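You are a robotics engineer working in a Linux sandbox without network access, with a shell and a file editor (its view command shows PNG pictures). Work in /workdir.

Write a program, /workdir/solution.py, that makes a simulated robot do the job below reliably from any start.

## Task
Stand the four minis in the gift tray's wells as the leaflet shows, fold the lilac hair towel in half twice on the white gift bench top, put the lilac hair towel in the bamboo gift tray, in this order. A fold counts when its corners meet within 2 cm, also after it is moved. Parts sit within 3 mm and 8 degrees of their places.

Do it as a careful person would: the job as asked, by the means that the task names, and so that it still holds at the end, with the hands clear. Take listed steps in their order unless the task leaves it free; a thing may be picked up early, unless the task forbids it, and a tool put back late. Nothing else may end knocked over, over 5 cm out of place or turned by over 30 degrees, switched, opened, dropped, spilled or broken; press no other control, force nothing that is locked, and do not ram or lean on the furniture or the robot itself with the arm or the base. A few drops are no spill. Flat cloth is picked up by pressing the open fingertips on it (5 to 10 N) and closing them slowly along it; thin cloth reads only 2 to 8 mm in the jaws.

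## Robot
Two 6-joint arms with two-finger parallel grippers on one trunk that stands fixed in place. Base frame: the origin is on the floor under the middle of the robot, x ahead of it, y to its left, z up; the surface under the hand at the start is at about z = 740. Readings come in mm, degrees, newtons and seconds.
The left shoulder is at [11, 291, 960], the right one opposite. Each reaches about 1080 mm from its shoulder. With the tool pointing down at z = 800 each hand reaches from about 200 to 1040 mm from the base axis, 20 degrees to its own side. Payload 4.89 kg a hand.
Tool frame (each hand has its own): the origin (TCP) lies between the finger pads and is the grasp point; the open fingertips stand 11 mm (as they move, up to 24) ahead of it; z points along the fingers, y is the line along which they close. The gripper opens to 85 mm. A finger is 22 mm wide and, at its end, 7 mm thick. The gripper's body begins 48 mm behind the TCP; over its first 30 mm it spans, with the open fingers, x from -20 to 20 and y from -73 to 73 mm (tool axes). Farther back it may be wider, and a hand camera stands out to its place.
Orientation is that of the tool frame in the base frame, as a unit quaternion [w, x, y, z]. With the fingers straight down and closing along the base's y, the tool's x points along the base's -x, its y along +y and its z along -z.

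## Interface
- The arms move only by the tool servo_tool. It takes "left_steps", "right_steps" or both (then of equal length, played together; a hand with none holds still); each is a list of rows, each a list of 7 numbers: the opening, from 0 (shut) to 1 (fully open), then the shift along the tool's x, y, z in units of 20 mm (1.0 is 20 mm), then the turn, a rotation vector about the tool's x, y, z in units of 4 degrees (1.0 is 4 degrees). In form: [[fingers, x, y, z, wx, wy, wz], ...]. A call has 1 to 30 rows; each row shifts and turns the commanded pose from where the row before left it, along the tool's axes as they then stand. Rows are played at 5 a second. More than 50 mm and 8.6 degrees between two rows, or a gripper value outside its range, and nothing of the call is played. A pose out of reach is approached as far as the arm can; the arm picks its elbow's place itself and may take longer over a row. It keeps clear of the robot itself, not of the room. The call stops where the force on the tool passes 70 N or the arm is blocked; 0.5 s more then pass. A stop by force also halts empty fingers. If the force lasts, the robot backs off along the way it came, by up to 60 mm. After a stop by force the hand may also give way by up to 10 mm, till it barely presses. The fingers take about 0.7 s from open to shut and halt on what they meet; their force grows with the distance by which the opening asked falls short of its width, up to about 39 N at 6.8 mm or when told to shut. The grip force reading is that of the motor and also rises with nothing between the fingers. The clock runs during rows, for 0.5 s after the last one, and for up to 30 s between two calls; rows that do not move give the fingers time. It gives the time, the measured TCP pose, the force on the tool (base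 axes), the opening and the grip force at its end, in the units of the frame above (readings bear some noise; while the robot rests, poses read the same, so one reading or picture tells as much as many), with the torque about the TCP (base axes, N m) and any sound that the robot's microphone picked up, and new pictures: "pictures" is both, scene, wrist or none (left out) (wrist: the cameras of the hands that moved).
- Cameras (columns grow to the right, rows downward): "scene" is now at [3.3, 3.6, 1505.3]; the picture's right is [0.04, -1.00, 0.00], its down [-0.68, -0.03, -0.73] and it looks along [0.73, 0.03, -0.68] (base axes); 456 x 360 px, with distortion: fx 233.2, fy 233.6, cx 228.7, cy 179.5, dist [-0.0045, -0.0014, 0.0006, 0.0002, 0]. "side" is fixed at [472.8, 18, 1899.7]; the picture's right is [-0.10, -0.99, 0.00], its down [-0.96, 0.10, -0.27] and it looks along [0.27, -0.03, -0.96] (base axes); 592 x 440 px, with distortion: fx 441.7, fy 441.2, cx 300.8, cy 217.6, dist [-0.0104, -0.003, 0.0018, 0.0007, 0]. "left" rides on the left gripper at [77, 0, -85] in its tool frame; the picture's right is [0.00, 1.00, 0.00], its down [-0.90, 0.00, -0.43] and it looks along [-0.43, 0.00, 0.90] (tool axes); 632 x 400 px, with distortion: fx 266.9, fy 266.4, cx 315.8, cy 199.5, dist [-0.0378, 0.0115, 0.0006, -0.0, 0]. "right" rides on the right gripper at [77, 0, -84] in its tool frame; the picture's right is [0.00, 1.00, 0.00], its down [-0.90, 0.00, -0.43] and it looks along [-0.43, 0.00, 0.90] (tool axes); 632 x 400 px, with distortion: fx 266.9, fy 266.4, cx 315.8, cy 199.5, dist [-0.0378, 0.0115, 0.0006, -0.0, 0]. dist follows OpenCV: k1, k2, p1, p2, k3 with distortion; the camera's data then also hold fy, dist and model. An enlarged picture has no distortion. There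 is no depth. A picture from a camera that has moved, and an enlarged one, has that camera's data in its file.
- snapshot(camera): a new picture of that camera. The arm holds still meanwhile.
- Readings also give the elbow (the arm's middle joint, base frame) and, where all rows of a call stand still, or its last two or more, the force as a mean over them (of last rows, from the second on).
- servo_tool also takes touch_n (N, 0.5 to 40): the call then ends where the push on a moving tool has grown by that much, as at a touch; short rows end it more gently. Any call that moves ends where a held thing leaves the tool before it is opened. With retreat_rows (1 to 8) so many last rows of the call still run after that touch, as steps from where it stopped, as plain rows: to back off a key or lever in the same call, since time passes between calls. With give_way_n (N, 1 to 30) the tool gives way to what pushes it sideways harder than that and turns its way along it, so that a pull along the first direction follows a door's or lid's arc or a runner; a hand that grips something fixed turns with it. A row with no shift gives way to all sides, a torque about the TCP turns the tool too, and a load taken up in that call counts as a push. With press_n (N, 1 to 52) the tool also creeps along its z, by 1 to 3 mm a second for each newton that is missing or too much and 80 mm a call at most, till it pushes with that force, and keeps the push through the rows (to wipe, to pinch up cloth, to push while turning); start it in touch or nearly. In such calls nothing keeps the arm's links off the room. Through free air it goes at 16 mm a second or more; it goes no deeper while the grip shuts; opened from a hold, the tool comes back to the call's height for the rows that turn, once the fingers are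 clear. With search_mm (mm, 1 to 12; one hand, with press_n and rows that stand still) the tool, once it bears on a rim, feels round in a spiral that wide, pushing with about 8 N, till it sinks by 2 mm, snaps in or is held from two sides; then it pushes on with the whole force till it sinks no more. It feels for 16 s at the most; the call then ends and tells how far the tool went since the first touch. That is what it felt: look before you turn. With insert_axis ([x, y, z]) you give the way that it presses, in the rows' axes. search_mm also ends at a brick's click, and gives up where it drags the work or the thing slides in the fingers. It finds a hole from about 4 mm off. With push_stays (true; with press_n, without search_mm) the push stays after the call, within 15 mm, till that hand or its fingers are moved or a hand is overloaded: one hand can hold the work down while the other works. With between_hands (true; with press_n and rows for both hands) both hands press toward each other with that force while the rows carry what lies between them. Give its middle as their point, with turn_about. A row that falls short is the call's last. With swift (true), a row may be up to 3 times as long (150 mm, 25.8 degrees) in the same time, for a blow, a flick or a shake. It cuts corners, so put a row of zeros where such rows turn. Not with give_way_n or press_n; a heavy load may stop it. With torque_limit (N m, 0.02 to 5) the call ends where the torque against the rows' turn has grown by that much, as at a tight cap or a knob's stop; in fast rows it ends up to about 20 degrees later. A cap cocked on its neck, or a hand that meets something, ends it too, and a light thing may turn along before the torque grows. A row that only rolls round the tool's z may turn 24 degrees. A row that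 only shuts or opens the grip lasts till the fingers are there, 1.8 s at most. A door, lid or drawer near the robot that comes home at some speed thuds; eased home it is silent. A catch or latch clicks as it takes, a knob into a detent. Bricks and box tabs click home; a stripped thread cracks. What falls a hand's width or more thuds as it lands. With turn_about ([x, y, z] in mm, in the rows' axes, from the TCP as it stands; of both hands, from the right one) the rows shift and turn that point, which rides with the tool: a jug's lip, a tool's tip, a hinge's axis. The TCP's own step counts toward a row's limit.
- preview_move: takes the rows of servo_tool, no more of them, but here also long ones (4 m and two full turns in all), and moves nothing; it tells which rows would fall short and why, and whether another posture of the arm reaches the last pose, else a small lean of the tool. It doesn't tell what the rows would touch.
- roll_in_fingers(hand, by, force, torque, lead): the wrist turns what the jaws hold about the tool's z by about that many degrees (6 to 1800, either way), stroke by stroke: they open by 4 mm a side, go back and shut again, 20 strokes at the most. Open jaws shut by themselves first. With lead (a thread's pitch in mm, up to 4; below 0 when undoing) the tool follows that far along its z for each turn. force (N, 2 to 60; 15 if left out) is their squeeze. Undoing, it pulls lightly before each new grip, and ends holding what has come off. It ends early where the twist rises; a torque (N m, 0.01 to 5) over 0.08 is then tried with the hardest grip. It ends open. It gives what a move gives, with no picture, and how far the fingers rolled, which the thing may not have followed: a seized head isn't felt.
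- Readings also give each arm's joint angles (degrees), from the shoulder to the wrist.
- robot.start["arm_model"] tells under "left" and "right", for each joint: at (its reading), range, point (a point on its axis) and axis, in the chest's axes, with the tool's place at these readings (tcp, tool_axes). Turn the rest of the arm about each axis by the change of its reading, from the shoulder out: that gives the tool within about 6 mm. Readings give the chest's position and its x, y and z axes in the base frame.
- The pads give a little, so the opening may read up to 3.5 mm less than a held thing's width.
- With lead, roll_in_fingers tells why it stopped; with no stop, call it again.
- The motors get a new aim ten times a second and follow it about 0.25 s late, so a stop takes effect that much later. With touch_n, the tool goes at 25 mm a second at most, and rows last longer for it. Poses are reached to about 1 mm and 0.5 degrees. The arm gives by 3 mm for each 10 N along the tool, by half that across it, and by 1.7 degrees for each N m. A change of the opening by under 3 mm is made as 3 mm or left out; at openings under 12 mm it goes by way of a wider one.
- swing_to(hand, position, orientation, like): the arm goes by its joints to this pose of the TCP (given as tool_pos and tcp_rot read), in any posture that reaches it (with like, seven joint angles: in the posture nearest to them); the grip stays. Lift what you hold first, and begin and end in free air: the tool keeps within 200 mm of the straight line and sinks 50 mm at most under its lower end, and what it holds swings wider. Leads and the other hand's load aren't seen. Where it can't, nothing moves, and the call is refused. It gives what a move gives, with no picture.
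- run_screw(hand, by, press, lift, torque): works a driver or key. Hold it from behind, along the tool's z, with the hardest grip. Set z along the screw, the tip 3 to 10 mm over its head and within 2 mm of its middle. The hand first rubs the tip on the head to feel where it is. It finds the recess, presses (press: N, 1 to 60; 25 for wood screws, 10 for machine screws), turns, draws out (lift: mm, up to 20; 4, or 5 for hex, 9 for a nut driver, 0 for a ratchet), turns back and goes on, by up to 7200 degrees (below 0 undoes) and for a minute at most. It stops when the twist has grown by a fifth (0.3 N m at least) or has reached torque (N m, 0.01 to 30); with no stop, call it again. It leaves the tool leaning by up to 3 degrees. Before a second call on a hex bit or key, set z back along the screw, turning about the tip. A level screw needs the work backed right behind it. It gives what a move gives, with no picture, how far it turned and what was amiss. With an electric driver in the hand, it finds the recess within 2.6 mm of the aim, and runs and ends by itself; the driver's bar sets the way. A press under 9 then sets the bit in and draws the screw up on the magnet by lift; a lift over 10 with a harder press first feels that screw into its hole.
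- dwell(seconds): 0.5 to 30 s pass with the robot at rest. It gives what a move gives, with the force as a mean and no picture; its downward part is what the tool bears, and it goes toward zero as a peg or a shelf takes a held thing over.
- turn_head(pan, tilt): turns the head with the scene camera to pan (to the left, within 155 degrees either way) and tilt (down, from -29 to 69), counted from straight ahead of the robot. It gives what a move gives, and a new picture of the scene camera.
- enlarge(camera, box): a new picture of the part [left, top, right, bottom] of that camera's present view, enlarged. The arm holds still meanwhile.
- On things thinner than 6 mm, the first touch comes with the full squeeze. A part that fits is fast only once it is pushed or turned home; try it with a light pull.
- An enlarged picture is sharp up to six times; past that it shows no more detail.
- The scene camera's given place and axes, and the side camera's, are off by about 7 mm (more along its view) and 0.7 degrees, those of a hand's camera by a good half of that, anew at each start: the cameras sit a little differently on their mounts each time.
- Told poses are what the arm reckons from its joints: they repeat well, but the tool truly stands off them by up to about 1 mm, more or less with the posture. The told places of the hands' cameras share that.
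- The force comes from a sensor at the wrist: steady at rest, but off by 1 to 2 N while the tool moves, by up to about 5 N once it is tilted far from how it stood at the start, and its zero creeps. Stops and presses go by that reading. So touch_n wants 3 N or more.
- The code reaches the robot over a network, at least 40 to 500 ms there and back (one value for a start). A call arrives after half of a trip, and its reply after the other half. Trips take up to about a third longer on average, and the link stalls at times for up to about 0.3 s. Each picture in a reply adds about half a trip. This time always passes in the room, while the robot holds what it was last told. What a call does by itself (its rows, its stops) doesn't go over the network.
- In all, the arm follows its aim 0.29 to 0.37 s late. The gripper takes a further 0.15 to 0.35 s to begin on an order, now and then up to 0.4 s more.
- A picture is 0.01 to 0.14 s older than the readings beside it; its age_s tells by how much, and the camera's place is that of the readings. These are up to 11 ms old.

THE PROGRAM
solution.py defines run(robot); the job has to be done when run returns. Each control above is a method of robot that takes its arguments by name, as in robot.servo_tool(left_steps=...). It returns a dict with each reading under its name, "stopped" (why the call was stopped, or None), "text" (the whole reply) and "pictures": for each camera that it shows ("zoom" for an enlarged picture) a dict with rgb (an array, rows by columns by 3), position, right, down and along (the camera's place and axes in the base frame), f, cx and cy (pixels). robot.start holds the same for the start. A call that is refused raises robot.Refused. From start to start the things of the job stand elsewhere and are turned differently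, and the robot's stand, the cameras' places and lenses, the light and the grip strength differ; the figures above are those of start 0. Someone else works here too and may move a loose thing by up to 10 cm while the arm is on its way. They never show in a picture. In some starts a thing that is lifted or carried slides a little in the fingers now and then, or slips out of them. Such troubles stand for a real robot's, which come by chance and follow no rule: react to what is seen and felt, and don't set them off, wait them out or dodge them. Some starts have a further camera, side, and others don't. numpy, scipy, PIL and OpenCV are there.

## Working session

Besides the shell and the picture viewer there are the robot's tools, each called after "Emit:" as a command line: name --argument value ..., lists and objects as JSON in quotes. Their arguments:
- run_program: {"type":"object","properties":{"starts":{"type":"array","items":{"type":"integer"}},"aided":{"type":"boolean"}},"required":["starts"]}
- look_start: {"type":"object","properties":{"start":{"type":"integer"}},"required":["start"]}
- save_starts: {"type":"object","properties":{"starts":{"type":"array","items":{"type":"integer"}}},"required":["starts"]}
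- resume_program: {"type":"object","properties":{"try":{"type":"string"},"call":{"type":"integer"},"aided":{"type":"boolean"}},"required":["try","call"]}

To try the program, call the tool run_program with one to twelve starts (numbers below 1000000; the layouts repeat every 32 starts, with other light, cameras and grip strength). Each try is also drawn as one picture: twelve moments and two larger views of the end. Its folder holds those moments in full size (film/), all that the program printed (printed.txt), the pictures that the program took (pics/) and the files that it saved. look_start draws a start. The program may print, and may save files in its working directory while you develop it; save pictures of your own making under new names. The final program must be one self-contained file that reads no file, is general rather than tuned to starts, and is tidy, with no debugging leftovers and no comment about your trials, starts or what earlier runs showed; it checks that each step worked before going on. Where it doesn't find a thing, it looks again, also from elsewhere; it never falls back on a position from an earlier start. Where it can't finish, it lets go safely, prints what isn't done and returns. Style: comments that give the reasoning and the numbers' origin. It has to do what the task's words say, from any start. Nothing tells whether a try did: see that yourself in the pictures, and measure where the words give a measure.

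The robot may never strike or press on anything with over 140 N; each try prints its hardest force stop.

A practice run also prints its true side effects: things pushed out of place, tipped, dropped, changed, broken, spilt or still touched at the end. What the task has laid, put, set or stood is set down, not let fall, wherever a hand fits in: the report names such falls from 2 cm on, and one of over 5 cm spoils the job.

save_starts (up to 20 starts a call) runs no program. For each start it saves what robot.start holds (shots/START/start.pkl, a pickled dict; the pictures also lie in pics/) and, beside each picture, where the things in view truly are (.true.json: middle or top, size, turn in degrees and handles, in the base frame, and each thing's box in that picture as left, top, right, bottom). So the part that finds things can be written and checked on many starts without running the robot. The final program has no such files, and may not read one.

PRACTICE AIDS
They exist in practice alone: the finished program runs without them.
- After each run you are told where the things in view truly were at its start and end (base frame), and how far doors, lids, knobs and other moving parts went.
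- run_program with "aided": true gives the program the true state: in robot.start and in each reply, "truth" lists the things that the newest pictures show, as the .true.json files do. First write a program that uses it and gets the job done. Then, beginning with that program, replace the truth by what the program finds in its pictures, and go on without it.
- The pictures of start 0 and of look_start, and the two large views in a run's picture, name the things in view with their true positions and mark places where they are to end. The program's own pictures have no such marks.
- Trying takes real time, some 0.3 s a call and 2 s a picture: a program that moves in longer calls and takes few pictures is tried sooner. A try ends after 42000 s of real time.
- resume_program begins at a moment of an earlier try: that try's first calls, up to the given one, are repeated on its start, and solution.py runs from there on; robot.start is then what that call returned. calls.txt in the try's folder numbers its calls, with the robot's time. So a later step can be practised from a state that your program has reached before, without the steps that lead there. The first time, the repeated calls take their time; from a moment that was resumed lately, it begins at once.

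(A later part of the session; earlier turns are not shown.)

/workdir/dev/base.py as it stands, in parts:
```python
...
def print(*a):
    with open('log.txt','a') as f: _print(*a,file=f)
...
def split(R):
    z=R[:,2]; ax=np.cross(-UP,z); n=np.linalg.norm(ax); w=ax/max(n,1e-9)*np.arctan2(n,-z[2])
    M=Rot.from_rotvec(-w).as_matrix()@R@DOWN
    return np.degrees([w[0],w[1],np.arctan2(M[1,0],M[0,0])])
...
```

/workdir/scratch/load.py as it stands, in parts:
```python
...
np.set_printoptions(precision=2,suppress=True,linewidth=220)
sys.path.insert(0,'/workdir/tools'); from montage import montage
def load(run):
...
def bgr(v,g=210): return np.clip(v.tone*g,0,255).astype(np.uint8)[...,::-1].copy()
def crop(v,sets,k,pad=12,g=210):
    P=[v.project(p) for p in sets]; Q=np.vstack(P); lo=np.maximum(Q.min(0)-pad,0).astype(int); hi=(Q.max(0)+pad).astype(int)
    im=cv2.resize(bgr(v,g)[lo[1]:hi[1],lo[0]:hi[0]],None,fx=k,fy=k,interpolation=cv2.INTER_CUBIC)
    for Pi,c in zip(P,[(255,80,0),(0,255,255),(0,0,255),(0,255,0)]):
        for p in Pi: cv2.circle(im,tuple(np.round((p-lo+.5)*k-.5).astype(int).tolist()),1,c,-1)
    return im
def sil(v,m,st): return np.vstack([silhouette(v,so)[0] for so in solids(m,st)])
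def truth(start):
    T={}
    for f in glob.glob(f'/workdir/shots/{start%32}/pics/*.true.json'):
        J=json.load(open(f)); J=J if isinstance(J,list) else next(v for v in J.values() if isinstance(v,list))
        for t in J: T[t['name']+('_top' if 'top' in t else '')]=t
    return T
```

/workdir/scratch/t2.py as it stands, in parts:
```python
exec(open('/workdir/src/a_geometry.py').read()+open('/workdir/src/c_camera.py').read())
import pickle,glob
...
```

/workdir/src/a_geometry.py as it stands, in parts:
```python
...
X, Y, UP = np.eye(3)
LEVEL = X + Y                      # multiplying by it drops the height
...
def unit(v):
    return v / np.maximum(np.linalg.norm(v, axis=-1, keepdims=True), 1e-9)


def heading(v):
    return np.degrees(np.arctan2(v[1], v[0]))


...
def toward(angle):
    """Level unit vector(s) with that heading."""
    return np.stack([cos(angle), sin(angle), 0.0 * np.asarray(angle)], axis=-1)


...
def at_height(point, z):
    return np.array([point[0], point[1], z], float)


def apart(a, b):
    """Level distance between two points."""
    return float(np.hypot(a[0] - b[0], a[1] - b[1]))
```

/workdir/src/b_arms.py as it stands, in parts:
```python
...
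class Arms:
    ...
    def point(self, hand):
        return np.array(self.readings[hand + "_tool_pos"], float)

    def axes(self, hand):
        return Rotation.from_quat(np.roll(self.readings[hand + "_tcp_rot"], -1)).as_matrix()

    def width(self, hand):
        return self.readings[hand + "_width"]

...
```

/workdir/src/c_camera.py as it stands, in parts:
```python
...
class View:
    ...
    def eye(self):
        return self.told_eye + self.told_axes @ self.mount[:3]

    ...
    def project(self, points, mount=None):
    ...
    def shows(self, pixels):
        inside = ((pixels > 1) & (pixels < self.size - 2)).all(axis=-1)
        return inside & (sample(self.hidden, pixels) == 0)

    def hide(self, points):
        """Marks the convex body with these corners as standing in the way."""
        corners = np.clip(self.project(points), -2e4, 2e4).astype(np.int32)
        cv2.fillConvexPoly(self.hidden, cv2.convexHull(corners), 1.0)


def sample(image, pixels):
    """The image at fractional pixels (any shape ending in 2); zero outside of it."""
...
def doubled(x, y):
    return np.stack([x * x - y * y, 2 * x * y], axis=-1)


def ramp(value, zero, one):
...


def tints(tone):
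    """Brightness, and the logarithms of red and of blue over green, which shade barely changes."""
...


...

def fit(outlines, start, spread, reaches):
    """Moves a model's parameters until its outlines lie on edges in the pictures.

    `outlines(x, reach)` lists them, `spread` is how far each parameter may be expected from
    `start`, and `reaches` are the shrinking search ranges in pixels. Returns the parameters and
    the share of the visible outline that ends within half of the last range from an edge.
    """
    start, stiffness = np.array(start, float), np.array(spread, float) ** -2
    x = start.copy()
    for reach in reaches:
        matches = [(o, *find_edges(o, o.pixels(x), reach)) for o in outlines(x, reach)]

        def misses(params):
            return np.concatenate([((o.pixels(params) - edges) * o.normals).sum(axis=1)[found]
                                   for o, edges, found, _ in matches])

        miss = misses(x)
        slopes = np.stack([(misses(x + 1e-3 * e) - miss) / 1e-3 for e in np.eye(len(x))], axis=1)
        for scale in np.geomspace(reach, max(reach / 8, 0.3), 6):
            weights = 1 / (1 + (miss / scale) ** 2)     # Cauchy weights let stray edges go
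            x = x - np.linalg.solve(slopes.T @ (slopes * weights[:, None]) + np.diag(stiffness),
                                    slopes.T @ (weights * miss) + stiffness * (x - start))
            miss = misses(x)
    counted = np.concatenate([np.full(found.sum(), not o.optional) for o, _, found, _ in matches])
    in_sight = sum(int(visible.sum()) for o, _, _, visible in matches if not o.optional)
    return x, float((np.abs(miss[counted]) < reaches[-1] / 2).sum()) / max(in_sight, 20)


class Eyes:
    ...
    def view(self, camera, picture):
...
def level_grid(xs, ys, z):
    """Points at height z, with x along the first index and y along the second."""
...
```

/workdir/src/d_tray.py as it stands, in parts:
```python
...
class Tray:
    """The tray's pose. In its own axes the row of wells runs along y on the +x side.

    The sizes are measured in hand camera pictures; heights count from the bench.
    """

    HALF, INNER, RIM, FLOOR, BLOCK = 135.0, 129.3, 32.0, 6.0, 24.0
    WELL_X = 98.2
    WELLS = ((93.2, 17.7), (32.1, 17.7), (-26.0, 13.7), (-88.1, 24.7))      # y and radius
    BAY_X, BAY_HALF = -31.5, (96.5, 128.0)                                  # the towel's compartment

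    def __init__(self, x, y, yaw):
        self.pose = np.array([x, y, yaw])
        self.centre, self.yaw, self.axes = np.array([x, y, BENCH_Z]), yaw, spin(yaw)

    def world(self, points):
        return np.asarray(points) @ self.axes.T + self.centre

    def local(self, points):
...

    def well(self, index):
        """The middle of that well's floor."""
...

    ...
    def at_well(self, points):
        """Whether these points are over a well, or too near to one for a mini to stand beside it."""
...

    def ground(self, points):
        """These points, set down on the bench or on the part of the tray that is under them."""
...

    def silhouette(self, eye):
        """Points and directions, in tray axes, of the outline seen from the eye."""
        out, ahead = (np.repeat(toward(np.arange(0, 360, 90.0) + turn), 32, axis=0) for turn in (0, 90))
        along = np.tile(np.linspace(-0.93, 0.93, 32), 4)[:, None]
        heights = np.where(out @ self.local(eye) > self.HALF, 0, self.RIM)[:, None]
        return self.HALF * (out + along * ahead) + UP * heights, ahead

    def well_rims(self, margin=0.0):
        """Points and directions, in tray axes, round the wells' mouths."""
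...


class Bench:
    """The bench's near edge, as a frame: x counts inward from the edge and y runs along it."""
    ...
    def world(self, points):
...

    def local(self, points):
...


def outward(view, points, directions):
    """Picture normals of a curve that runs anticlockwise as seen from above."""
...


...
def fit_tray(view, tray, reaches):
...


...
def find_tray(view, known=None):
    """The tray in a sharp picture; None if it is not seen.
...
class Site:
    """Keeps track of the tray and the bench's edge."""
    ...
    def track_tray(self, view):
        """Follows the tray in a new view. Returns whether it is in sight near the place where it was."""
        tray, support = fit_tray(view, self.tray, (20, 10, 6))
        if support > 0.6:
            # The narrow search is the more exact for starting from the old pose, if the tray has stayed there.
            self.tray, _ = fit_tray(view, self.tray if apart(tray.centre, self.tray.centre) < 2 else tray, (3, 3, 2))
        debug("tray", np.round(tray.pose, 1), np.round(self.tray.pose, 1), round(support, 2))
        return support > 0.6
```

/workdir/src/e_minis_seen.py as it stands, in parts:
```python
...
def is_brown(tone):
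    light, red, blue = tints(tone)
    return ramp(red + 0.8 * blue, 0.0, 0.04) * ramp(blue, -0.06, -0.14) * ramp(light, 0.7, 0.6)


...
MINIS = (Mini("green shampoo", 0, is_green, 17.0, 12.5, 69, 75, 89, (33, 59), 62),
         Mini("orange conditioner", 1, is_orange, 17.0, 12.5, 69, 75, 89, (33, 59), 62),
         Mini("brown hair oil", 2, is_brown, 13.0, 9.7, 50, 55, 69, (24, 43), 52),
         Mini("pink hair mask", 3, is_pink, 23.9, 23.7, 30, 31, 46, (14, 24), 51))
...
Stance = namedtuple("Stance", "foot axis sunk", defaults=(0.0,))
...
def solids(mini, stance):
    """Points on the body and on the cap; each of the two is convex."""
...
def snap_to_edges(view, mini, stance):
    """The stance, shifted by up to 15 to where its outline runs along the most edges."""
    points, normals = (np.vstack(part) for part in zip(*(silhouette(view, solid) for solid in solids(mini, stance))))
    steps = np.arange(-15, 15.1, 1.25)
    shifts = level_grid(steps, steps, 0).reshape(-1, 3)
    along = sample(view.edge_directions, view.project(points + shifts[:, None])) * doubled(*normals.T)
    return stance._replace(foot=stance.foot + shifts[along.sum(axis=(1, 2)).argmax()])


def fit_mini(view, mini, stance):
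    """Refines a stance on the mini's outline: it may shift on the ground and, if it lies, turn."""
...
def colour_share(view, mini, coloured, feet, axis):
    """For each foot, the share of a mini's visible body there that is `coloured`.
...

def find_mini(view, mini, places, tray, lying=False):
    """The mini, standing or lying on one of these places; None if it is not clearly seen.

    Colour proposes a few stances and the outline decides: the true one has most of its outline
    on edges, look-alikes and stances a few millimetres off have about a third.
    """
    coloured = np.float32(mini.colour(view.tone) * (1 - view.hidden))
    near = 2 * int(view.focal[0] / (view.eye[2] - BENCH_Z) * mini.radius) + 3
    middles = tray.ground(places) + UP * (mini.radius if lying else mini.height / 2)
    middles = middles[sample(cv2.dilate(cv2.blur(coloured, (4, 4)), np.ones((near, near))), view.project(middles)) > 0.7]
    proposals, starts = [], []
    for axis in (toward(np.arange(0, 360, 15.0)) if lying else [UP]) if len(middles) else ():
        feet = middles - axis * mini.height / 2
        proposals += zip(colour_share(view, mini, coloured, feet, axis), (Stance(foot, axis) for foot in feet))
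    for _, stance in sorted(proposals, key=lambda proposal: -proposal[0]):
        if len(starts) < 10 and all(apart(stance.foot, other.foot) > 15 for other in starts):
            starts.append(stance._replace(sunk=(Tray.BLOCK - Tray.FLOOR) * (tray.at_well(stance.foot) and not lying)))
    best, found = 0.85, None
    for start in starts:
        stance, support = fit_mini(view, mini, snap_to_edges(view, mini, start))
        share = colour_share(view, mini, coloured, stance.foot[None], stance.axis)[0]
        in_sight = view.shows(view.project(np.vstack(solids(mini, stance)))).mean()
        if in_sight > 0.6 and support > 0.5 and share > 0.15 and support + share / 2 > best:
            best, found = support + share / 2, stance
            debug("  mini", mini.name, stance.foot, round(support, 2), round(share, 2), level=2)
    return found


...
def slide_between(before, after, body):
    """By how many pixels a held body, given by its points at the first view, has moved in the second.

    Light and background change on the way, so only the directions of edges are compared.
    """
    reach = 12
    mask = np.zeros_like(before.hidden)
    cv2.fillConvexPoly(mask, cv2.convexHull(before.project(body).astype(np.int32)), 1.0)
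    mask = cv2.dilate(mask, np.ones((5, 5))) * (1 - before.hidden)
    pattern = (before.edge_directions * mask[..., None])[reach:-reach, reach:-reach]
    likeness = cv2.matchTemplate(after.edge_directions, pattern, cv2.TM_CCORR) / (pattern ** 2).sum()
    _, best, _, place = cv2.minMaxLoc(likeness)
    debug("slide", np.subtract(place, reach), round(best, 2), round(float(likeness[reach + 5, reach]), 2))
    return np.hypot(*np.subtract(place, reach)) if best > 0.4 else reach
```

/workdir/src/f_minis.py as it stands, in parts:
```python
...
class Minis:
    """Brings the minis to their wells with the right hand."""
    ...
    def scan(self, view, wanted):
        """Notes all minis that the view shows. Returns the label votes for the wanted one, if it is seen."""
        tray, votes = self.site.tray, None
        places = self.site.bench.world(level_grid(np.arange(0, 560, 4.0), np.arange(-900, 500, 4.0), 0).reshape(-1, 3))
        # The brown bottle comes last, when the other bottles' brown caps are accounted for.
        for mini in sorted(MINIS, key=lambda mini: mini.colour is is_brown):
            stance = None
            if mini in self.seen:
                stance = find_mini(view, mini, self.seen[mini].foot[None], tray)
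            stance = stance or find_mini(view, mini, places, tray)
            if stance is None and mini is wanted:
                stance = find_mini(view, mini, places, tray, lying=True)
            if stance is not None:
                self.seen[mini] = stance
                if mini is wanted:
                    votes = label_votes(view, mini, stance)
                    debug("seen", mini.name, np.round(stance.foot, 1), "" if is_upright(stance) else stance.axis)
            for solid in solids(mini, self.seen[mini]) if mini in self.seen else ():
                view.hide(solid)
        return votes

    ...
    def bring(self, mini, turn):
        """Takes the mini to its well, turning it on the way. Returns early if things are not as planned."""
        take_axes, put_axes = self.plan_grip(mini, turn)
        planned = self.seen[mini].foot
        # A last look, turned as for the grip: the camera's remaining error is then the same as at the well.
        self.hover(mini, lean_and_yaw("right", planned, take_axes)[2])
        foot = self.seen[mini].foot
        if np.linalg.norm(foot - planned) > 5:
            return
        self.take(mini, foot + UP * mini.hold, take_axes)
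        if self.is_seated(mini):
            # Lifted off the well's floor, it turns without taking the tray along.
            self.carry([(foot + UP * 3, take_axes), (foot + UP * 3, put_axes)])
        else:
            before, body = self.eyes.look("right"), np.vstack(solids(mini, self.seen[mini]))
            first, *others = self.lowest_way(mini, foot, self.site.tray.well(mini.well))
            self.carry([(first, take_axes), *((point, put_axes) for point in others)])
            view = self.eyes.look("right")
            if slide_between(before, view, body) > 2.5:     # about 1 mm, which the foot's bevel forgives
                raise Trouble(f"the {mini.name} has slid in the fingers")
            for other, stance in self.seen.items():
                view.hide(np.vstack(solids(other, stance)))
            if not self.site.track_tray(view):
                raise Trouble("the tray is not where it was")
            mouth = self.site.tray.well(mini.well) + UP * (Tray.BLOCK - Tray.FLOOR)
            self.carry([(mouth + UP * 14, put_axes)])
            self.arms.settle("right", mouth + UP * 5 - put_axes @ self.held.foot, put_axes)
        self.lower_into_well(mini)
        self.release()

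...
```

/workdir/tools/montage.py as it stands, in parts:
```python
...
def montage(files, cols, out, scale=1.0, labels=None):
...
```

```bash
cd /workdir && cat > scratch/t9.py <<'EOF'
exec(open('/workdir/scratch/load.py').read())
rng=np.random.default_rng(0); R=[]
for d in sorted(glob.glob('/workdir/runs/01[678]_*')):
    s=int(d.split('start')[1]); V=load(d.split('/')[-1]); tr=truth(s)['bamboo gift tray']; tray=Tray(*tr['centre'][:2],tr['yaw']); done=set()
    for i,v in enumerate(V):
        if not v or v.camera!='right': continue
        p=v.arms.point('right'); m=min(MINIS,key=lambda m:apart(tray.well(m.well),p))
        key=(*np.round(p/8),round(heading(v.arms.axes('right')[:,0])/10))
        if apart(tray.well(m.well),p)>10 or key in done: continue
        done.add(key)
        Rr=v.arms.axes('right'); v.hide(np.vstack(solids(m,Stance(p+Rr@[0,0,m.hold] if v.arms.width('right')<60 else tray.well(m.well),UP))))
        for o in MINIS[:m.well]: v.hide(np.vstack(solids(o,Stance(tray.well(o.well),UP))))
        row=[]
        for off in (0,2,4,8,15):
            t0=Tray(*(tray.pose+off*toward(rng.uniform(0,360))+[0,0,rng.normal()*off/8]))
            t1,su=fit_tray(v,t0,(3,3,3,2)); t2,sw=fit_tray(v,t0,(20,10,6)); t3,s3=fit_tray(v,t2,(3,3,3,2))
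            row.append([su,apart(t1.well(m.well),tray.well(m.well)),sw,s3,apart(t3.well(m.well),tray.well(m.well))])
        R.append(row)
R=np.array(R); pickle.dump(R,open('scratch/R.pkl','wb')); print(len(R))
for k,off in enumerate((0,2,4,8,15)):
    r=R[:,k]; g=r[:,1]<2.5
    print(off,'narrow good',g.sum(),np.percentile(r[g,0],[0,10,50]) if g.any() else '','bad',np.percentile(r[~g,0],[50,90,100]) if (~g).any() else '',end=' ')
    g=r[:,4]<2.5
    print('wide good',g.sum(),np.percentile(r[g,3],[0,10,50]) if g.any() else '','bad',np.percentile(r[~g,3],[50,90,100]) if (~g).any() else '')
EOF
time python3 scratch/t9.py
```

```text
45
0 narrow good 45 [0.23 0.6  0.98] bad  wide good 39 [0.27 0.56 0.98] bad [0.89 1.   1.  ]
2 narrow good 45 [0.23 0.61 0.98] bad  wide good 39 [0.27 0.56 0.98] bad [0.87 1.   1.  ]
4 narrow good 40 [0.   0.48 0.96] bad [0.52 0.67 0.73] wide good 40 [0.3  0.58 0.97] bad [0.98 1.   1.  ]
8 narrow good 10 [0.38 0.38 0.85] bad [0.27 0.93 1.  ] wide good 36 [0.27 0.66 0.99] bad [0.98 1.   1.  ]
15 narrow good 0  bad [0.08 0.39 0.93] wide good 35 [0.35 0.65 1.  ] bad [0.93 1.   1.  ]
real	0m14.208s
user	0m13.989s
sys	0m0.367s
```

```bash
cd /workdir && python3 - <<'EOF'
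import re
def sub(f,a,b):
    s=open(f).read(); assert s.count(a)==1,(f,a,s.count(a)); open(f,'w').write(s.replace(a,b))
sub('src/e_minis_seen.py','''    """The stance, shifted by up to 15 to where its outline runs along the most edges."""
    points, normals = (np.vstack(part) for part in zip(*(silhouette(view, solid) for solid in solids(mini, stance))))
    steps = np.arange(-15, 15.1, 1.25)
    shifts = level_grid(steps, steps, 0).reshape(-1, 3)
    along = sample(view.edge_directions, view.project(points + shifts[:, None])) * doubled(*normals.T)
    return stance._replace(foot=stance.foot + shifts[along.sum(axis=(1, 2)).argmax()])
''','''    points, normals = (np.vstack(part) for part in zip(*(silhouette(view, solid) for solid in solids(mini, stance))))
    return stance._replace(foot=stance.foot + best_shift(view, points, normals)[0])
''')
sub('src/c_camera.py','''def fit(outlines, start''','''def best_shift(view, points, normals):
    """The level shift, of up to 15, that lays a model's lines along the most edges, and their share on edges."""
    steps = np.arange(-15, 15.1, 1.25)
    shifts = level_grid(steps, steps, 0).reshape(-1, 3)
    shown = view.shows(view.project(points))
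    along = sample(view.edge_directions, view.project(points[shown] + shifts[:, None])) * doubled(*normals[shown].T)
    shares = along.sum(axis=(1, 2)) / max(shown.sum(), 20)
    return shifts[shares.argmax()], shares.max()


def fit(outlines, start''')
sub('src/d_tray.py','''    def silhouette(self, eye):
        """Points and directions, in tray axes, of the outline seen from the eye."""
        out, ahead = (np.repeat(toward(np.arange(0, 360, 90.0) + turn), 32, axis=0) for turn in (0, 90))
        along = np.tile(np.linspace(-0.93, 0.93, 32), 4)[:, None]
        heights = np.where(out @ self.local(eye) > self.HALF, 0, self.RIM)[:, None]
        return self.HALF * (out + along * ahead) + UP * heights, ahead
''','''    def rim(self, half):
        """Points and directions, in tray axes, along the wall's top, that far from the middle."""
        out, ahead = (np.repeat(toward(np.arange(0, 360, 90.0) + turn), 32, axis=0) for turn in (0, 90))
        along = np.tile(np.linspace(-0.93, 0.93, 32), 4)[:, None]
        return half * (out + along * ahead) + UP * self.RIM, ahead

    def silhouette(self, eye):
        """The same for the outline seen from the eye, which runs along the foot of the walls that face it."""
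        points, ahead = self.rim(self.HALF)
        points[np.cross(ahead, UP) @ self.local(eye) > self.HALF, 2] = 0
        return points, ahead
''')
sub('src/d_tray.py','''        tray, support = fit_tray(view, self.tray, (20, 10, 6))
        if support > 0.6:
            # The narrow search is the more exact for starting from the old pose, if the tray has stayed there.
            self.tray, _ = fit_tray(view, self.tray if apart(tray.centre, self.tray.centre) < 2 else tray, (3, 3, 2))
        debug("tray", np.round(tray.pose, 1), np.round(self.tray.pose, 1), round(support, 2))
        return support > 0.6''','''        tray = self.tray
        lines = tray.silhouette(view.eye), tray.rim(Tray.HALF), tray.rim(Tray.INNER), tray.well_rims()
        points, directions = (np.vstack(part) for part in zip(*lines))
        shift, share = best_shift(view, tray.world(points), outward(view, tray.world(points), directions @ tray.axes.T))
        if share > 0.3:
            self.tray, _ = fit_tray(view, Tray(*tray.pose + shift), (3, 3, 2))
        debug("tray", shift, np.round(self.tray.pose, 1), round(share, 2))
        return share > 0.3''')
EOF
cat > scratch/t9.py <<'EOF'
exec(open('/workdir/scratch/load.py').read())
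rng=np.random.default_rng(0); R=[]; last={}
def debug(*a,**k): last[a[0]]=a[1:]
for d in sorted(glob.glob('/workdir/runs/01[678]_*')):
    s=int(d.split('start')[1]); V=load(d.split('/')[-1]); tr=truth(s)['bamboo gift tray']; tray=Tray(*tr['centre'][:2],tr['yaw']); done=set()
    for i,v in enumerate(V):
        if not v or v.camera!='right': continue
        p=v.arms.point('right'); m=min(MINIS,key=lambda m:apart(tray.well(m.well),p))
        key=(*np.round(p/8),round(heading(v.arms.axes('right')[:,0])/10))
        if apart(tray.well(m.well),p)>10 or key in done: continue
        done.add(key)
        Rr=v.arms.axes('right'); v.hide(np.vstack(solids(m,Stance(p+Rr@[0,0,m.hold] if v.arms.width('right')<60 else tray.well(m.well),UP))))
        for o in MINIS[:m.well]: v.hide(np.vstack(solids(o,Stance(tray.well(o.well),UP))))
        row=[]; site=Site(None,None)
        for off in (0,2,4,8,14,25,50,90):
            site.tray=Tray(*(tray.pose+off*toward(rng.uniform(0,360))+[0,0,rng.normal()*off/8]))
            site.track_tray(v)
            row.append([last['tray'][2],apart(site.tray.well(m.well),tray.well(m.well))])
        R.append(row)
R=np.array(R); print(len(R))
for k,off in enumerate((0,2,4,8,14,25,50,90)):
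    r=R[:,k]; g=r[:,1]<2.5
    print(off,'good',g.sum(),np.percentile(r[g,0],[0,10,50]) if g.any() else '',np.percentile(r[g,1],[50,100]) if g.any() else '','bad',np.percentile(r[~g,0],[50,90,100]) if (~g).any() else '')
EOF
time python3 scratch/t9.py
```

```text
45
0 good 45 [0.81 0.82 0.9 ] [0.83 2.35] bad 
2 good 45 [0.75 0.81 0.88] [0.83 2.35] bad 
4 good 45 [0.59 0.75 0.85] [0.83 2.35] bad 
8 good 45 [0.55 0.7  0.81] [0.81 2.35] bad 
14 good 45 [0.4  0.54 0.7 ] [0.83 2.35] bad 
25 good 12 [0.35 0.39 0.48] [1.21 2.47] bad [0.31 0.45 0.62]
50 good 0   bad [0.17 0.28 0.34]
90 good 0   bad [0.09 0.24 0.35]
real	0m16.078s
user	0m16.136s
sys	0m0.484s
```

```bash
cd /workdir && cat > tools/sub.py <<'EOF'
def sub(f,a,b):
    f='/workdir/src/'+f if '/' not in f else f
    s=open(f).read(); assert s.count(a)==1,(f,a[:60],s.count(a)); open(f,'w').write(s.replace(a,b))
EOF
python3 - <<'EOF'
import sys; sys.path.insert(0,'/workdir/tools'); from sub import sub
sub('d_tray.py','if share > 0.3:','if share > 0.6:')
sub('d_tray.py','return share > 0.3','return share > 0.6')
sub('e_minis_seen.py','best > 0.4 else','best > 0.3 else')
sub('e_minis_seen.py','''    best, found = 0.85, None
    for start in starts:
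        stance, support = fit_mini(view, mini, snap_to_edges(view, mini, start))
''','''    starts = [snap_to_edges(view, mini, start) for start in starts + guesses]
    best, found = 0.8, None
    for start in starts + [Stance(tray.well(mini.well), UP, Tray.WELL_DEPTH)]:
        stance, support = fit_mini(view, mini, start)
''')
sub('e_minis_seen.py','(Tray.BLOCK - Tray.FLOOR) * (tray.at_well','Tray.WELL_DEPTH * (tray.at_well')
sub('e_minis_seen.py','share > 0.15 and','share > 0.1 and')
sub('e_minis_seen.py','''def find_mini(view, mini, places, tray, lying=False):
    """The mini, standing or lying on one of these places; None if it is not clearly seen.
''','''def find_mini(view, mini, places, tray, guesses, lying=False):
    """The mini, on one of these places, near one of the guessed stances or in its well; None if it is not seen.
''')
sub('d_tray.py','    WELL_X = 98.2\n','    WELL_X, WELL_DEPTH = 98.2, BLOCK - FLOOR\n')
sub('f_minis.py','UP * (Tray.BLOCK - Tray.FLOOR)','UP * Tray.WELL_DEPTH')
sub('f_minis.py','''            stance = None
            if mini in self.seen:
                stance = find_mini(view, mini, self.seen[mini].foot[None], tray)
            stance = stance or find_mini(view, mini, places, tray)
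            if stance is None and mini is wanted:
                stance = find_mini(view, mini, places, tray, lying=True)
''','''            stance = find_mini(view, mini, places, tray, [self.seen[mini]] if mini in self.seen else [])
            if stance is None and mini is wanted:
                stance = find_mini(view, mini, places, tray, [], lying=True)
''')
EOF
time python3 scratch/t8.py '01[678]_*'
cat > scratch/t10.py <<'EOF'
# head views: every mini found must be at its start place, in its well, or (reported) elsewhere
exec(open('/workdir/scratch/load.py').read())
last={}
def debug(*a,**k):
    if a[0]=='  mini': last[a[1]]=a[2:]
for d in sorted(glob.glob('/workdir/runs/'+sys.argv[1])):
    s=int(d.split('start')[1]); V=load(d.split('/')[-1]); T=truth(s); tr=T['bamboo gift tray']; tray=Tray(*tr['centre'][:2],tr['yaw']); E=T['white gift bench top_top']['top'][0]-310
    site=Site(None,None); site.bench=Bench(E,0); site.tray=tray; M=Minis(None,None,site); print(s,end=': ')
    for i,v in enumerate(V):
        if not v or v.camera!='scene' or 'zoom' not in v.file or i<8: continue
        t=find_tray(v,tray)
        if t is None: print(f'p{i} NOTRAY',end=' '); continue
        site.tray=t; last.clear(); M.scan(v,None); print(f'| p{i} T{apart(t.centre,tray.centre):.0f}',end=' ')
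        for m in MINIS:
            c=[t for n,t in T.items() if n.startswith(m.name.split()[0])][0]['centre']
            print('-' if m.name not in last else f'{min(apart(last[m.name][0],c),apart(last[m.name][0],tray.well(m.well))):.0f}',end=' ')
    print()
EOF
time python3 scratch/t10.py '01[678]_*'
```

```text
18: T0.92/0.4 gr0.7 T0.92/0.1 T0.91/0.3 T0.92/0.2 or0.7 or0.5 T0.93/0.7 p55 NONE T0.92/0.5 br0.8 T0.86/0.9 T0.83/0.7 T0.81/0.9 pi0.5 
4: T0.82/1.4 gr1.1 T0.84/1.4 or1.0 T0.88/1.4 br0.2 T0.82/0.6 pi0.4 p44 NONE 
1003: 
101: 
137: 
2575: 
3212: T0.9/1.2 
5009: T0.96/0.1 
66: T0.82/0.8 T0.9/0.7 gr0.3 T0.86/0.6 or1.0 T0.87/0.6 br0.9 T0.86/0.5 pi1.4 
80: 
137: T0.91/1.0 gr1.2 T0.82/0.8 T0.94/0.3 or0.7 T0.94/0.2 
3212: T0.89/1.2 T0.93/0.7 gr0.5 gr0.3 
80: T0.86/1.3 gr0.4 p21 NONE p26 NONE p29 NONE 
green shampoo 52 [[0.54, 0.74, 0.77, 0.89], [0.68, 0.75, 0.82, 0.89]]
orange conditioner 21 [[0.7, 0.77, 0.84, 0.95], [0.72, 0.76, 0.78, 0.98]]
brown hair oil 18 [[0.69, 0.75, 0.8, 0.9], [0.17, 0.37, 0.6, 0.81]]
pink hair mask 13 [[0.58, 0.62, 0.64, 0.73], [0.98, 0.98, 0.99, 0.99]]
18: | p9 T1 2 1 2 2 | p16 T1 1 1 2 2 | p22 T1 1 132 2 2 | p28 T1 1 132 2 2 | p35 T1 1 1 2 2 | p40 T1 1 1 2 2 | p44 T1 1 1 2 2 | p46 T1 1 1 2 2 | p53 T1 1 1 131 2 | p57 T1 1 1 131 2 | p60 T1 1 1 131 2 | p66 T1 1 1 2 2 | p73 T1 1 1 2 157 | p79 T1 1 1 2 156 
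4: | p9 T2 5 4 4 4 | p16 T3 3 5 4 4 | p24 T3 3 2 4 4 | p32 T3 3 3 8 4 | p40 T3 2 2 6 4 | p43 T2 2 2 5 4 
1003: p11 NOTRAY | p13 T1 1 2 1 2 | p16 T1 2 2 1 2 | p19 T1 2 2 1 2 | p22 T1 1 2 1 2 | p24 T1 2 2 1 2 | p27 T1 2 2 1 2 | p30 T1 2 2 1 2 | p33 T1 2 2 1 2 | p35 T1 2 2 1 2 | p38 T1 2 2 1 2 | p41 T1 2 2 1 2 | p44 T1 2 2 1 2 
101: | p9 T1 2 3 2 2 | p12 T1 2 3 2 2 | p15 T1 2 3 2 2 | p18 T1 2 3 2 2 | p20 T1 2 3 2 2 | p23 T1 2 3 2 2 | p26 T1 2 3 2 2 | p29 T1 2 3 2 2 | p31 T1 2 3 2 2 | p34 T1 2 3 2 2 | p37 T1 2 3 2 2 | p40 T1 2 3 2 2 
137: | p9 T0 1 1 1 1 | p14 T1 - - - - | p16 T0 1 1 1 1 | p21 T1 - - - - | p23 T0 1 1 1 1 | p27 T0 1 1 1 1 | p30 T0 1 1 1 1 | p33 T0 1 1 1 1 | p35 T0 1 1 1 1 | p39 T0 1 1 1 1 | p42 T0 1 1 1 1 | p45 T0 1 1 1 1 | p47 T0 1 1 1 1 | p51 T0 1 1 1 1 | p54 T0 1 1 1 1 | p57 T0 1 1 1 1 
2575: | p9 T1 1 1 1 1 | p12 T1 1 2 1 1 | p15 T1 1 2 1 1 | p18 T1 1 1 1 1 | p20 T1 1 1 1 1 | p23 T1 1 1 1 1 | p26 T1 1 1 1 1 | p29 T1 1 2 1 1 | p31 T1 1 2 1 1 | p34 T1 1 2 1 1 | p37 T1 1 1 1 1 | p40 T1 1 1 1 1 
3212: | p9 T1 2 2 1 2 | p16 T1 161 2 1 1 | p21 T1 161 2 1 1 | p26 T1 161 2 1 1 | p31 T1 161 2 1 1 | p35 T1 161 2 1 1 | p40 T1 161 2 1 1 | p45 T1 161 2 1 1 | p50 T1 161 2 1 1 
5009: | p9 T1 1 2 3 3 | p15 T1 158 2 3 3 | p20 T1 158 2 3 3 | p25 T1 158 1 3 2 | p30 T1 158 2 3 3 | p34 T1 158 2 3 3 | p39 T1 158 2 3 3 | p44 T1 158 2 3 3 | p49 T1 158 2 3 3 
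66: | p9 T1 1 - 1 1 | p14 T5 - - - - | p16 T1 1 - 1 1 | p21 T5 - - - - | p23 T1 1 - 1 1 | p26 T1 1 - 1 1 | p29 T0 1 - 1 1 | p32 T1 1 - 1 1 | p34 T1 1 - 1 1 | p37 T1 1 - 1 1 | p40 T0 1 - 1 1 | p47 T1 161 1 1 1 | p55 T1 2 1 1 1 | p59 T1 2 1 1 1 | p67 T1 1 1 1 1 | p74 T1 1 1 2 1 
80: | p8 T2 - - 2 3 p13 NOTRAY | p15 T2 - - 2 3 | p19 T2 - - 2 3 | p23 T2 - - 2 3 | p27 T2 - - 2 3 | p30 T2 - - 2 3 | p34 T2 - - 2 3 | p38 T2 - - 2 3 | p42 T2 - - 2 3 | p45 T2 - - 2 3 | p49 T2 - - 2 3 | p53 T2 - - 2 3 | p57 T2 - - 2 3 
137: | p9 T0 1 1 1 1 | p16 T0 1 1 1 1 | p23 T0 1 133 1 1 | p30 T1 1 0 1 1 | p36 T1 1 1 132 69 | p39 T1 1 0 132 69 | p43 T1 1 1 132 69 | p46 T1 1 0 132 69 | p49 T1 1 1 132 69 | p51 T1 1 0 132 69 | p54 T1 1 1 132 69 | p57 T1 1 0 132 69 | p61 T1 1 0 132 69 | p64 T1 1 1 132 69 | p67 T1 1 1 132 70 
3212: | p9 T1 1 1 1 1 | p16 T1 160 1 1 1 | p24 T1 1 2 1 2 | p32 T1 1 2 1 2 | p40 T1 1 2 1 2 | p47 T1 1 2 1 2 | p55 T1 1 2 1 2 | p63 T1 1 2 1 2 | p71 T1 1 2 1 2 
80: | p9 T1 1 1 1 1 | p17 T1 3 1 1 1 | p20 T1 3 1 1 1 | p23 T1 3 1 1 1 | p25 T1 3 1 1 1 | p28 T1 3 1 1 1 | p31 T1 3 1 1 1 | p34 T1 3 1 1 1 | p36 T1 3 1 1 1 | p39 T1 3 1 1 1 | p42 T1 3 1 1 1 | p45 T1 3 1 1 1 
real	1m44.081s
user	1m44.902s
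sys	0m1.229s

real	4m33.448s
user	4m44.615s
sys	0m4.326s
```

```bash
cd /workdir && cat > scratch/t6.py <<'EOF'
exec(open('/workdir/scratch/load.py').read())
def debug(*a,**k): print(*a)
A=load('017_start80'); B=load('016_start18'); C=load('016_start4'); D=load('018_start80'); F=load('017_start66')
for V,i,s in ((B,55,18),(C,44,4),(D,21,80)):
    T=truth(s); tr=T['bamboo gift tray']; site=Site(None,None); site.tray=Tray(*tr['centre'][:2],tr['yaw']); site.bench=Bench(T['white gift bench top_top']['top'][0]-310,0)
    print(s,V[i].arms.point('right')); Minis(None,None,site).scan(V[i],None)
v=B[55]; v.hidden[:]=0; B=load('016_start18'); v=B[55]; m=MINIS[2]; st=Stance(at_height(v.arms.point('right'),746),UP); st,su=fit_mini(v,m,snap_to_edges(v,m,st)); print(st,su,colour_share(v,m,np.float32(m.colour(v.tone)),st.foot[None],UP))
montage([bgr(A[8]),bgr(F[9]),bgr(C[44]),crop(v,[sil(v,m,st)],5)],2,'scratch/m.png',.9)
EOF
python3 scratch/t6.py
```

```text
18 [ 762.  -196.7  875.1]
  mini orange conditioner [ 802.77 -323.06  746.  ] 0.66 0.54
  mini orange conditioner [ 802.79 -323.07  746.  ] 0.66 0.55
4 [ 701.7 -270.2  873.1]
  mini orange conditioner [ 836.55 -272.91  746.  ] 0.63 0.75
  mini orange conditioner [ 836.55 -272.91  746.  ] 0.63 0.75
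  mini orange conditioner [ 836.55 -272.91  746.  ] 0.63 0.75
  mini pink hair mask [ 716.7  -275.38  746.  ] 0.69 0.98
  mini pink hair mask [ 716.7  -275.37  746.  ] 0.7 0.98
80 [ 731.7 -127.4  874.1]
  mini green shampoo [ 717.36 -125.94  746.  ] 0.5 0.68
  mini green shampoo [ 717.4  -126.12  746.  ] 0.51 0.67
Stance(foot=array([ 762.14, -196.04,  746.  ]), axis=array([0., 0., 1.]), sunk=0.0) 0.8518518518518519 [0.06]
```

View /workdir/scratch/m.png

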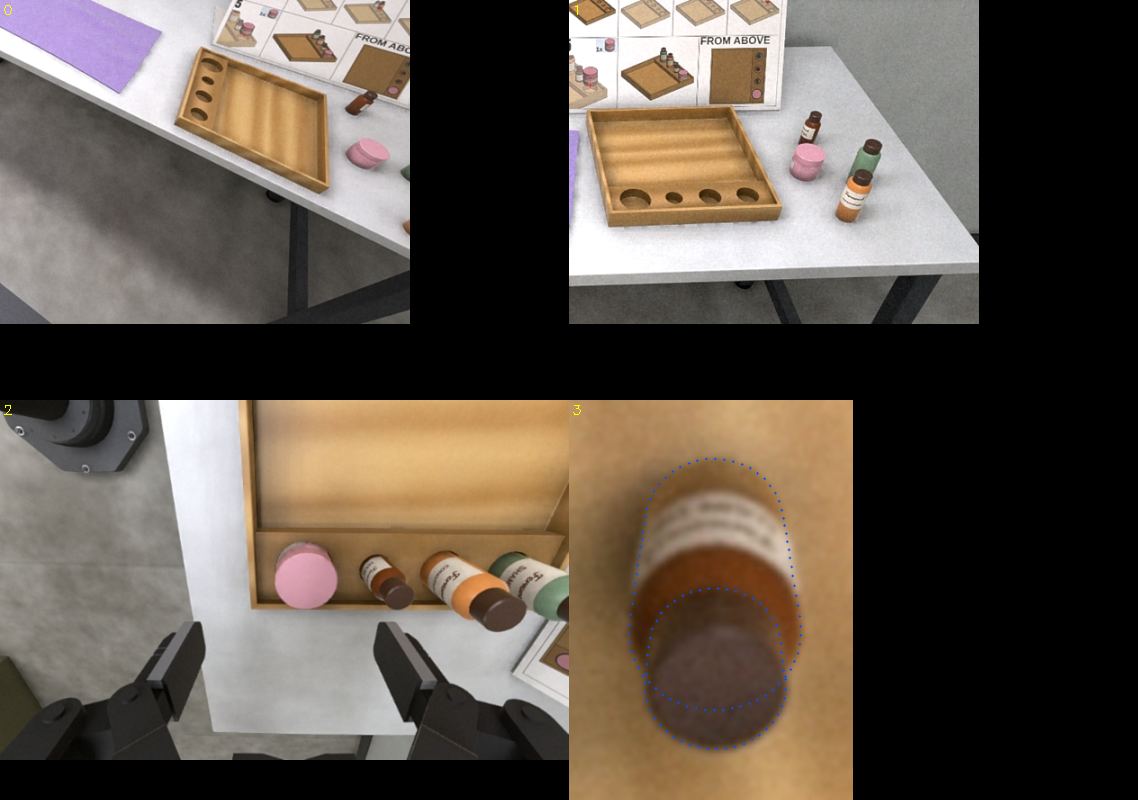

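```bash
cd /workdir && cat > scratch/t11.py <<'EOF'
# colour statistics of each mini's upper body (where known) and of caps and wood, in hand and head views
exec(open('/workdir/scratch/load.py').read())
D={}
def add(k,tones):
    if len(tones): D.setdefault(k,[]).append(np.array(tints(tones)).T)
for d in sorted(glob.glob('/workdir/runs/01[678]_*')):
    s=int(d.split('start')[1]); V=load(d.split('/')[-1]); T=truth(s); tr=T['bamboo gift tray']; tray=Tray(*tr['centre'][:2],tr['yaw']); done=set()
    if d.endswith('017_start80'): continue
    for i,v in enumerate(V):
        if not v: continue
        p=v.arms.point('right'); key=(*np.round(p/8),round(heading(v.arms.axes('right')[:,0])/10)); L=[]
        if v.camera=='right' and abs(p[2]-875)<3 and key not in done:
            done.add(key); f=tray.ground(p[None])[0]; best=[]
            for m in MINIS:
                st,su=fit_mini(v,m,snap_to_edges(v,m,Stance(f,UP,18.*tray.at_well(f)))); sh=colour_share(v,m,np.float32(m.colour(v.tone)),st.foot[None],UP)[0]
                best.append((su+sh/10,m,st))
            su,m,st=max(best,key=lambda b:b[0])
            if su>.6: L=[(m,st)]
        elif i==2:
            for m in MINIS:
                c=[t for n,t in T.items() if n.startswith(m.name.split()[0])][0]['centre']
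                L.append((m,fit_mini(v,m,Stance(at_height(c,740),UP))[0]))
        if i in (2,3,4):
            g=tray.world(level_grid(np.arange(-120,125,12.),np.arange(-120,125,12.),20).reshape(-1,3)); px=v.project(g); add('wood',sample(v.tone,px[v.shows(px)]))
        for m,st in L:
            ar=toward(np.arange(0,360,15.)); 
            for name,r,zs in (('up',m.radius,np.arange(m.label[1]+3,m.shoulder+1,2.)),('low',m.radius,np.arange(max(st.sunk,3),m.label[0]-2,4.))):
                if not len(zs): continue
                P=np.vstack([st.foot+ar*r+UP*z for z in zs]); N=np.tile(ar,(len(zs),1)); ok=(unit((v.eye-P)*LEVEL)*N).sum(1)>.6
                add(m.name[:2]+name,sample(v.tone,v.project(P[ok])))
            if m.well<3: add('cap',sample(v.tone,v.project(st.foot+ar*5+UP*m.height)))
pickle.dump(D,open('scratch/D.pkl','wb'))
EOF
python3 scratch/t11.py; cat > scratch/t12.py <<'EOF'
import pickle,numpy as np,cv2
D=pickle.load(open('/workdir/scratch/D.pkl','rb'))
col=dict(wood=(0,220,220),cap=(120,120,120),brlow=(255,150,150),orlow=(150,200,255),brup=(255,0,0),orup=(0,80,255),grup=(0,160,0),piup=(255,0,255))
im=np.full((700,1400,3),255,np.uint8)
def A(r,b): return (int(100+r*600),int(100-b*500))
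def B(r,b,l): return (int(900+(r+.45*b)*900),int(680-l*550))
for g in np.arange(-.1,1.2,.1):
    cv2.line(im,A(g,.2),A(g,-1.2),(220,220,220)) if g<1 else 0; cv2.line(im,A(-.2,-g),A(1,-g),(220,220,220)); cv2.putText(im,f'{g:.1f}',A(g,.15),0,.35,(0,0,0)) if g<1 else 0; cv2.putText(im,f'{-g:.1f}',A(-.16,-g),0,.35,(0,0,0))
    cv2.line(im,B(g,0,0),B(g,0,1.2),(220,220,220)); cv2.line(im,B(-.15,0,g),B(.6,0,g),(220,220,220)); cv2.putText(im,f'{g:.1f}',B(g,0,1.2),0,.35,(0,0,0)); cv2.putText(im,f'{g:.1f}',B(-.19,0,g),0,.35,(0,0,0))
for k,c in col.items():
    P=np.vstack(D[k]); P=P[np.random.permutation(len(P))[:2500]]
    for l,r,b in P: cv2.circle(im,A(r,b),1,c,-1); cv2.circle(im,B(r,b,l),1,c,-1)
cv2.imwrite('/workdir/scratch/m.png',im)
EOF
python3 scratch/t12.py
```

```text
(no output)
```

View /workdir/scratch/m.png

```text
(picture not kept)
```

```bash
cd /workdir && python3 - <<'EOF'
import sys; sys.path.insert(0,'/workdir/tools'); from sub import sub
sub('e_minis_seen.py','ramp(red + 0.8 * blue, 0.0, 0.04) * ramp(blue, -0.06, -0.14)','ramp(red + 0.45 * blue, 0.09, 0.13) * ramp(blue, -0.05, -0.12)')
EOF
cat > scratch/t6.py <<'EOF'
exec(open('/workdir/scratch/load.py').read())
def debug(*a,**k): print(*a)
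B=load('016_start18'); C=load('016_start4'); F=load('017_start66')
for V,i,s in ((B,55,18),(C,44,4),(F,9,66)):
    T=truth(s); tr=T['bamboo gift tray']; site=Site(None,None); site.tray=Tray(*tr['centre'][:2],tr['yaw']); site.bench=Bench(T['white gift bench top_top']['top'][0]-310,0)
    print(s,V[i].arms.point('right')); Minis(None,None,site).scan(V[i],None)
v=F[9]; m=MINIS[1]; st=Stance(at_height([t for n,t in T.items() if n.startswith('orange')][0]['centre'],740),UP)
print(fit_mini(v,m,st),v.shows(v.project(np.vstack(solids(m,st)))).mean())
EOF
python3 scratch/t6.py | uniq
```

```text
18 [ 762.  -196.7  875.1]
  mini orange conditioner [ 802.77 -323.06  746.  ] 0.66 0.54
  mini orange conditioner [ 802.79 -323.07  746.  ] 0.66 0.55
  mini brown hair oil [ 762.15 -196.04  746.  ] 0.85 0.78
4 [ 701.7 -270.2  873.1]
  mini orange conditioner [ 836.55 -272.91  746.  ] 0.63 0.75
  mini pink hair mask [ 716.7  -275.38  746.  ] 0.69 0.98
  mini pink hair mask [ 716.7  -275.37  746.  ] 0.7 0.98
  mini brown hair oil [ 779.35 -273.89  746.  ] 0.59 0.68
  mini brown hair oil [ 779.33 -273.88  746.  ] 0.6 0.68
66 [ 440.2 -619.8 1000.6]
  mini green shampoo [ 825.57 -618.96  740.  ] 0.82 0.41
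  mini pink hair mask [ 874.63 -550.6   740.  ] 0.56 0.83
  mini pink hair mask [ 859.48 -541.67  740.  ] 0.79 0.99
  mini pink hair mask [ 859.5  -541.67  740.  ] 0.79 0.99
  mini brown hair oil [ 933.42 -572.29  740.  ] 0.89 0.57
(Stance(foot=array([ 753.71, -572.04,  740.  ]), axis=array([0., 0., 1.]), sunk=0.0), 0.6538461538461539) 0.373015873015873
```

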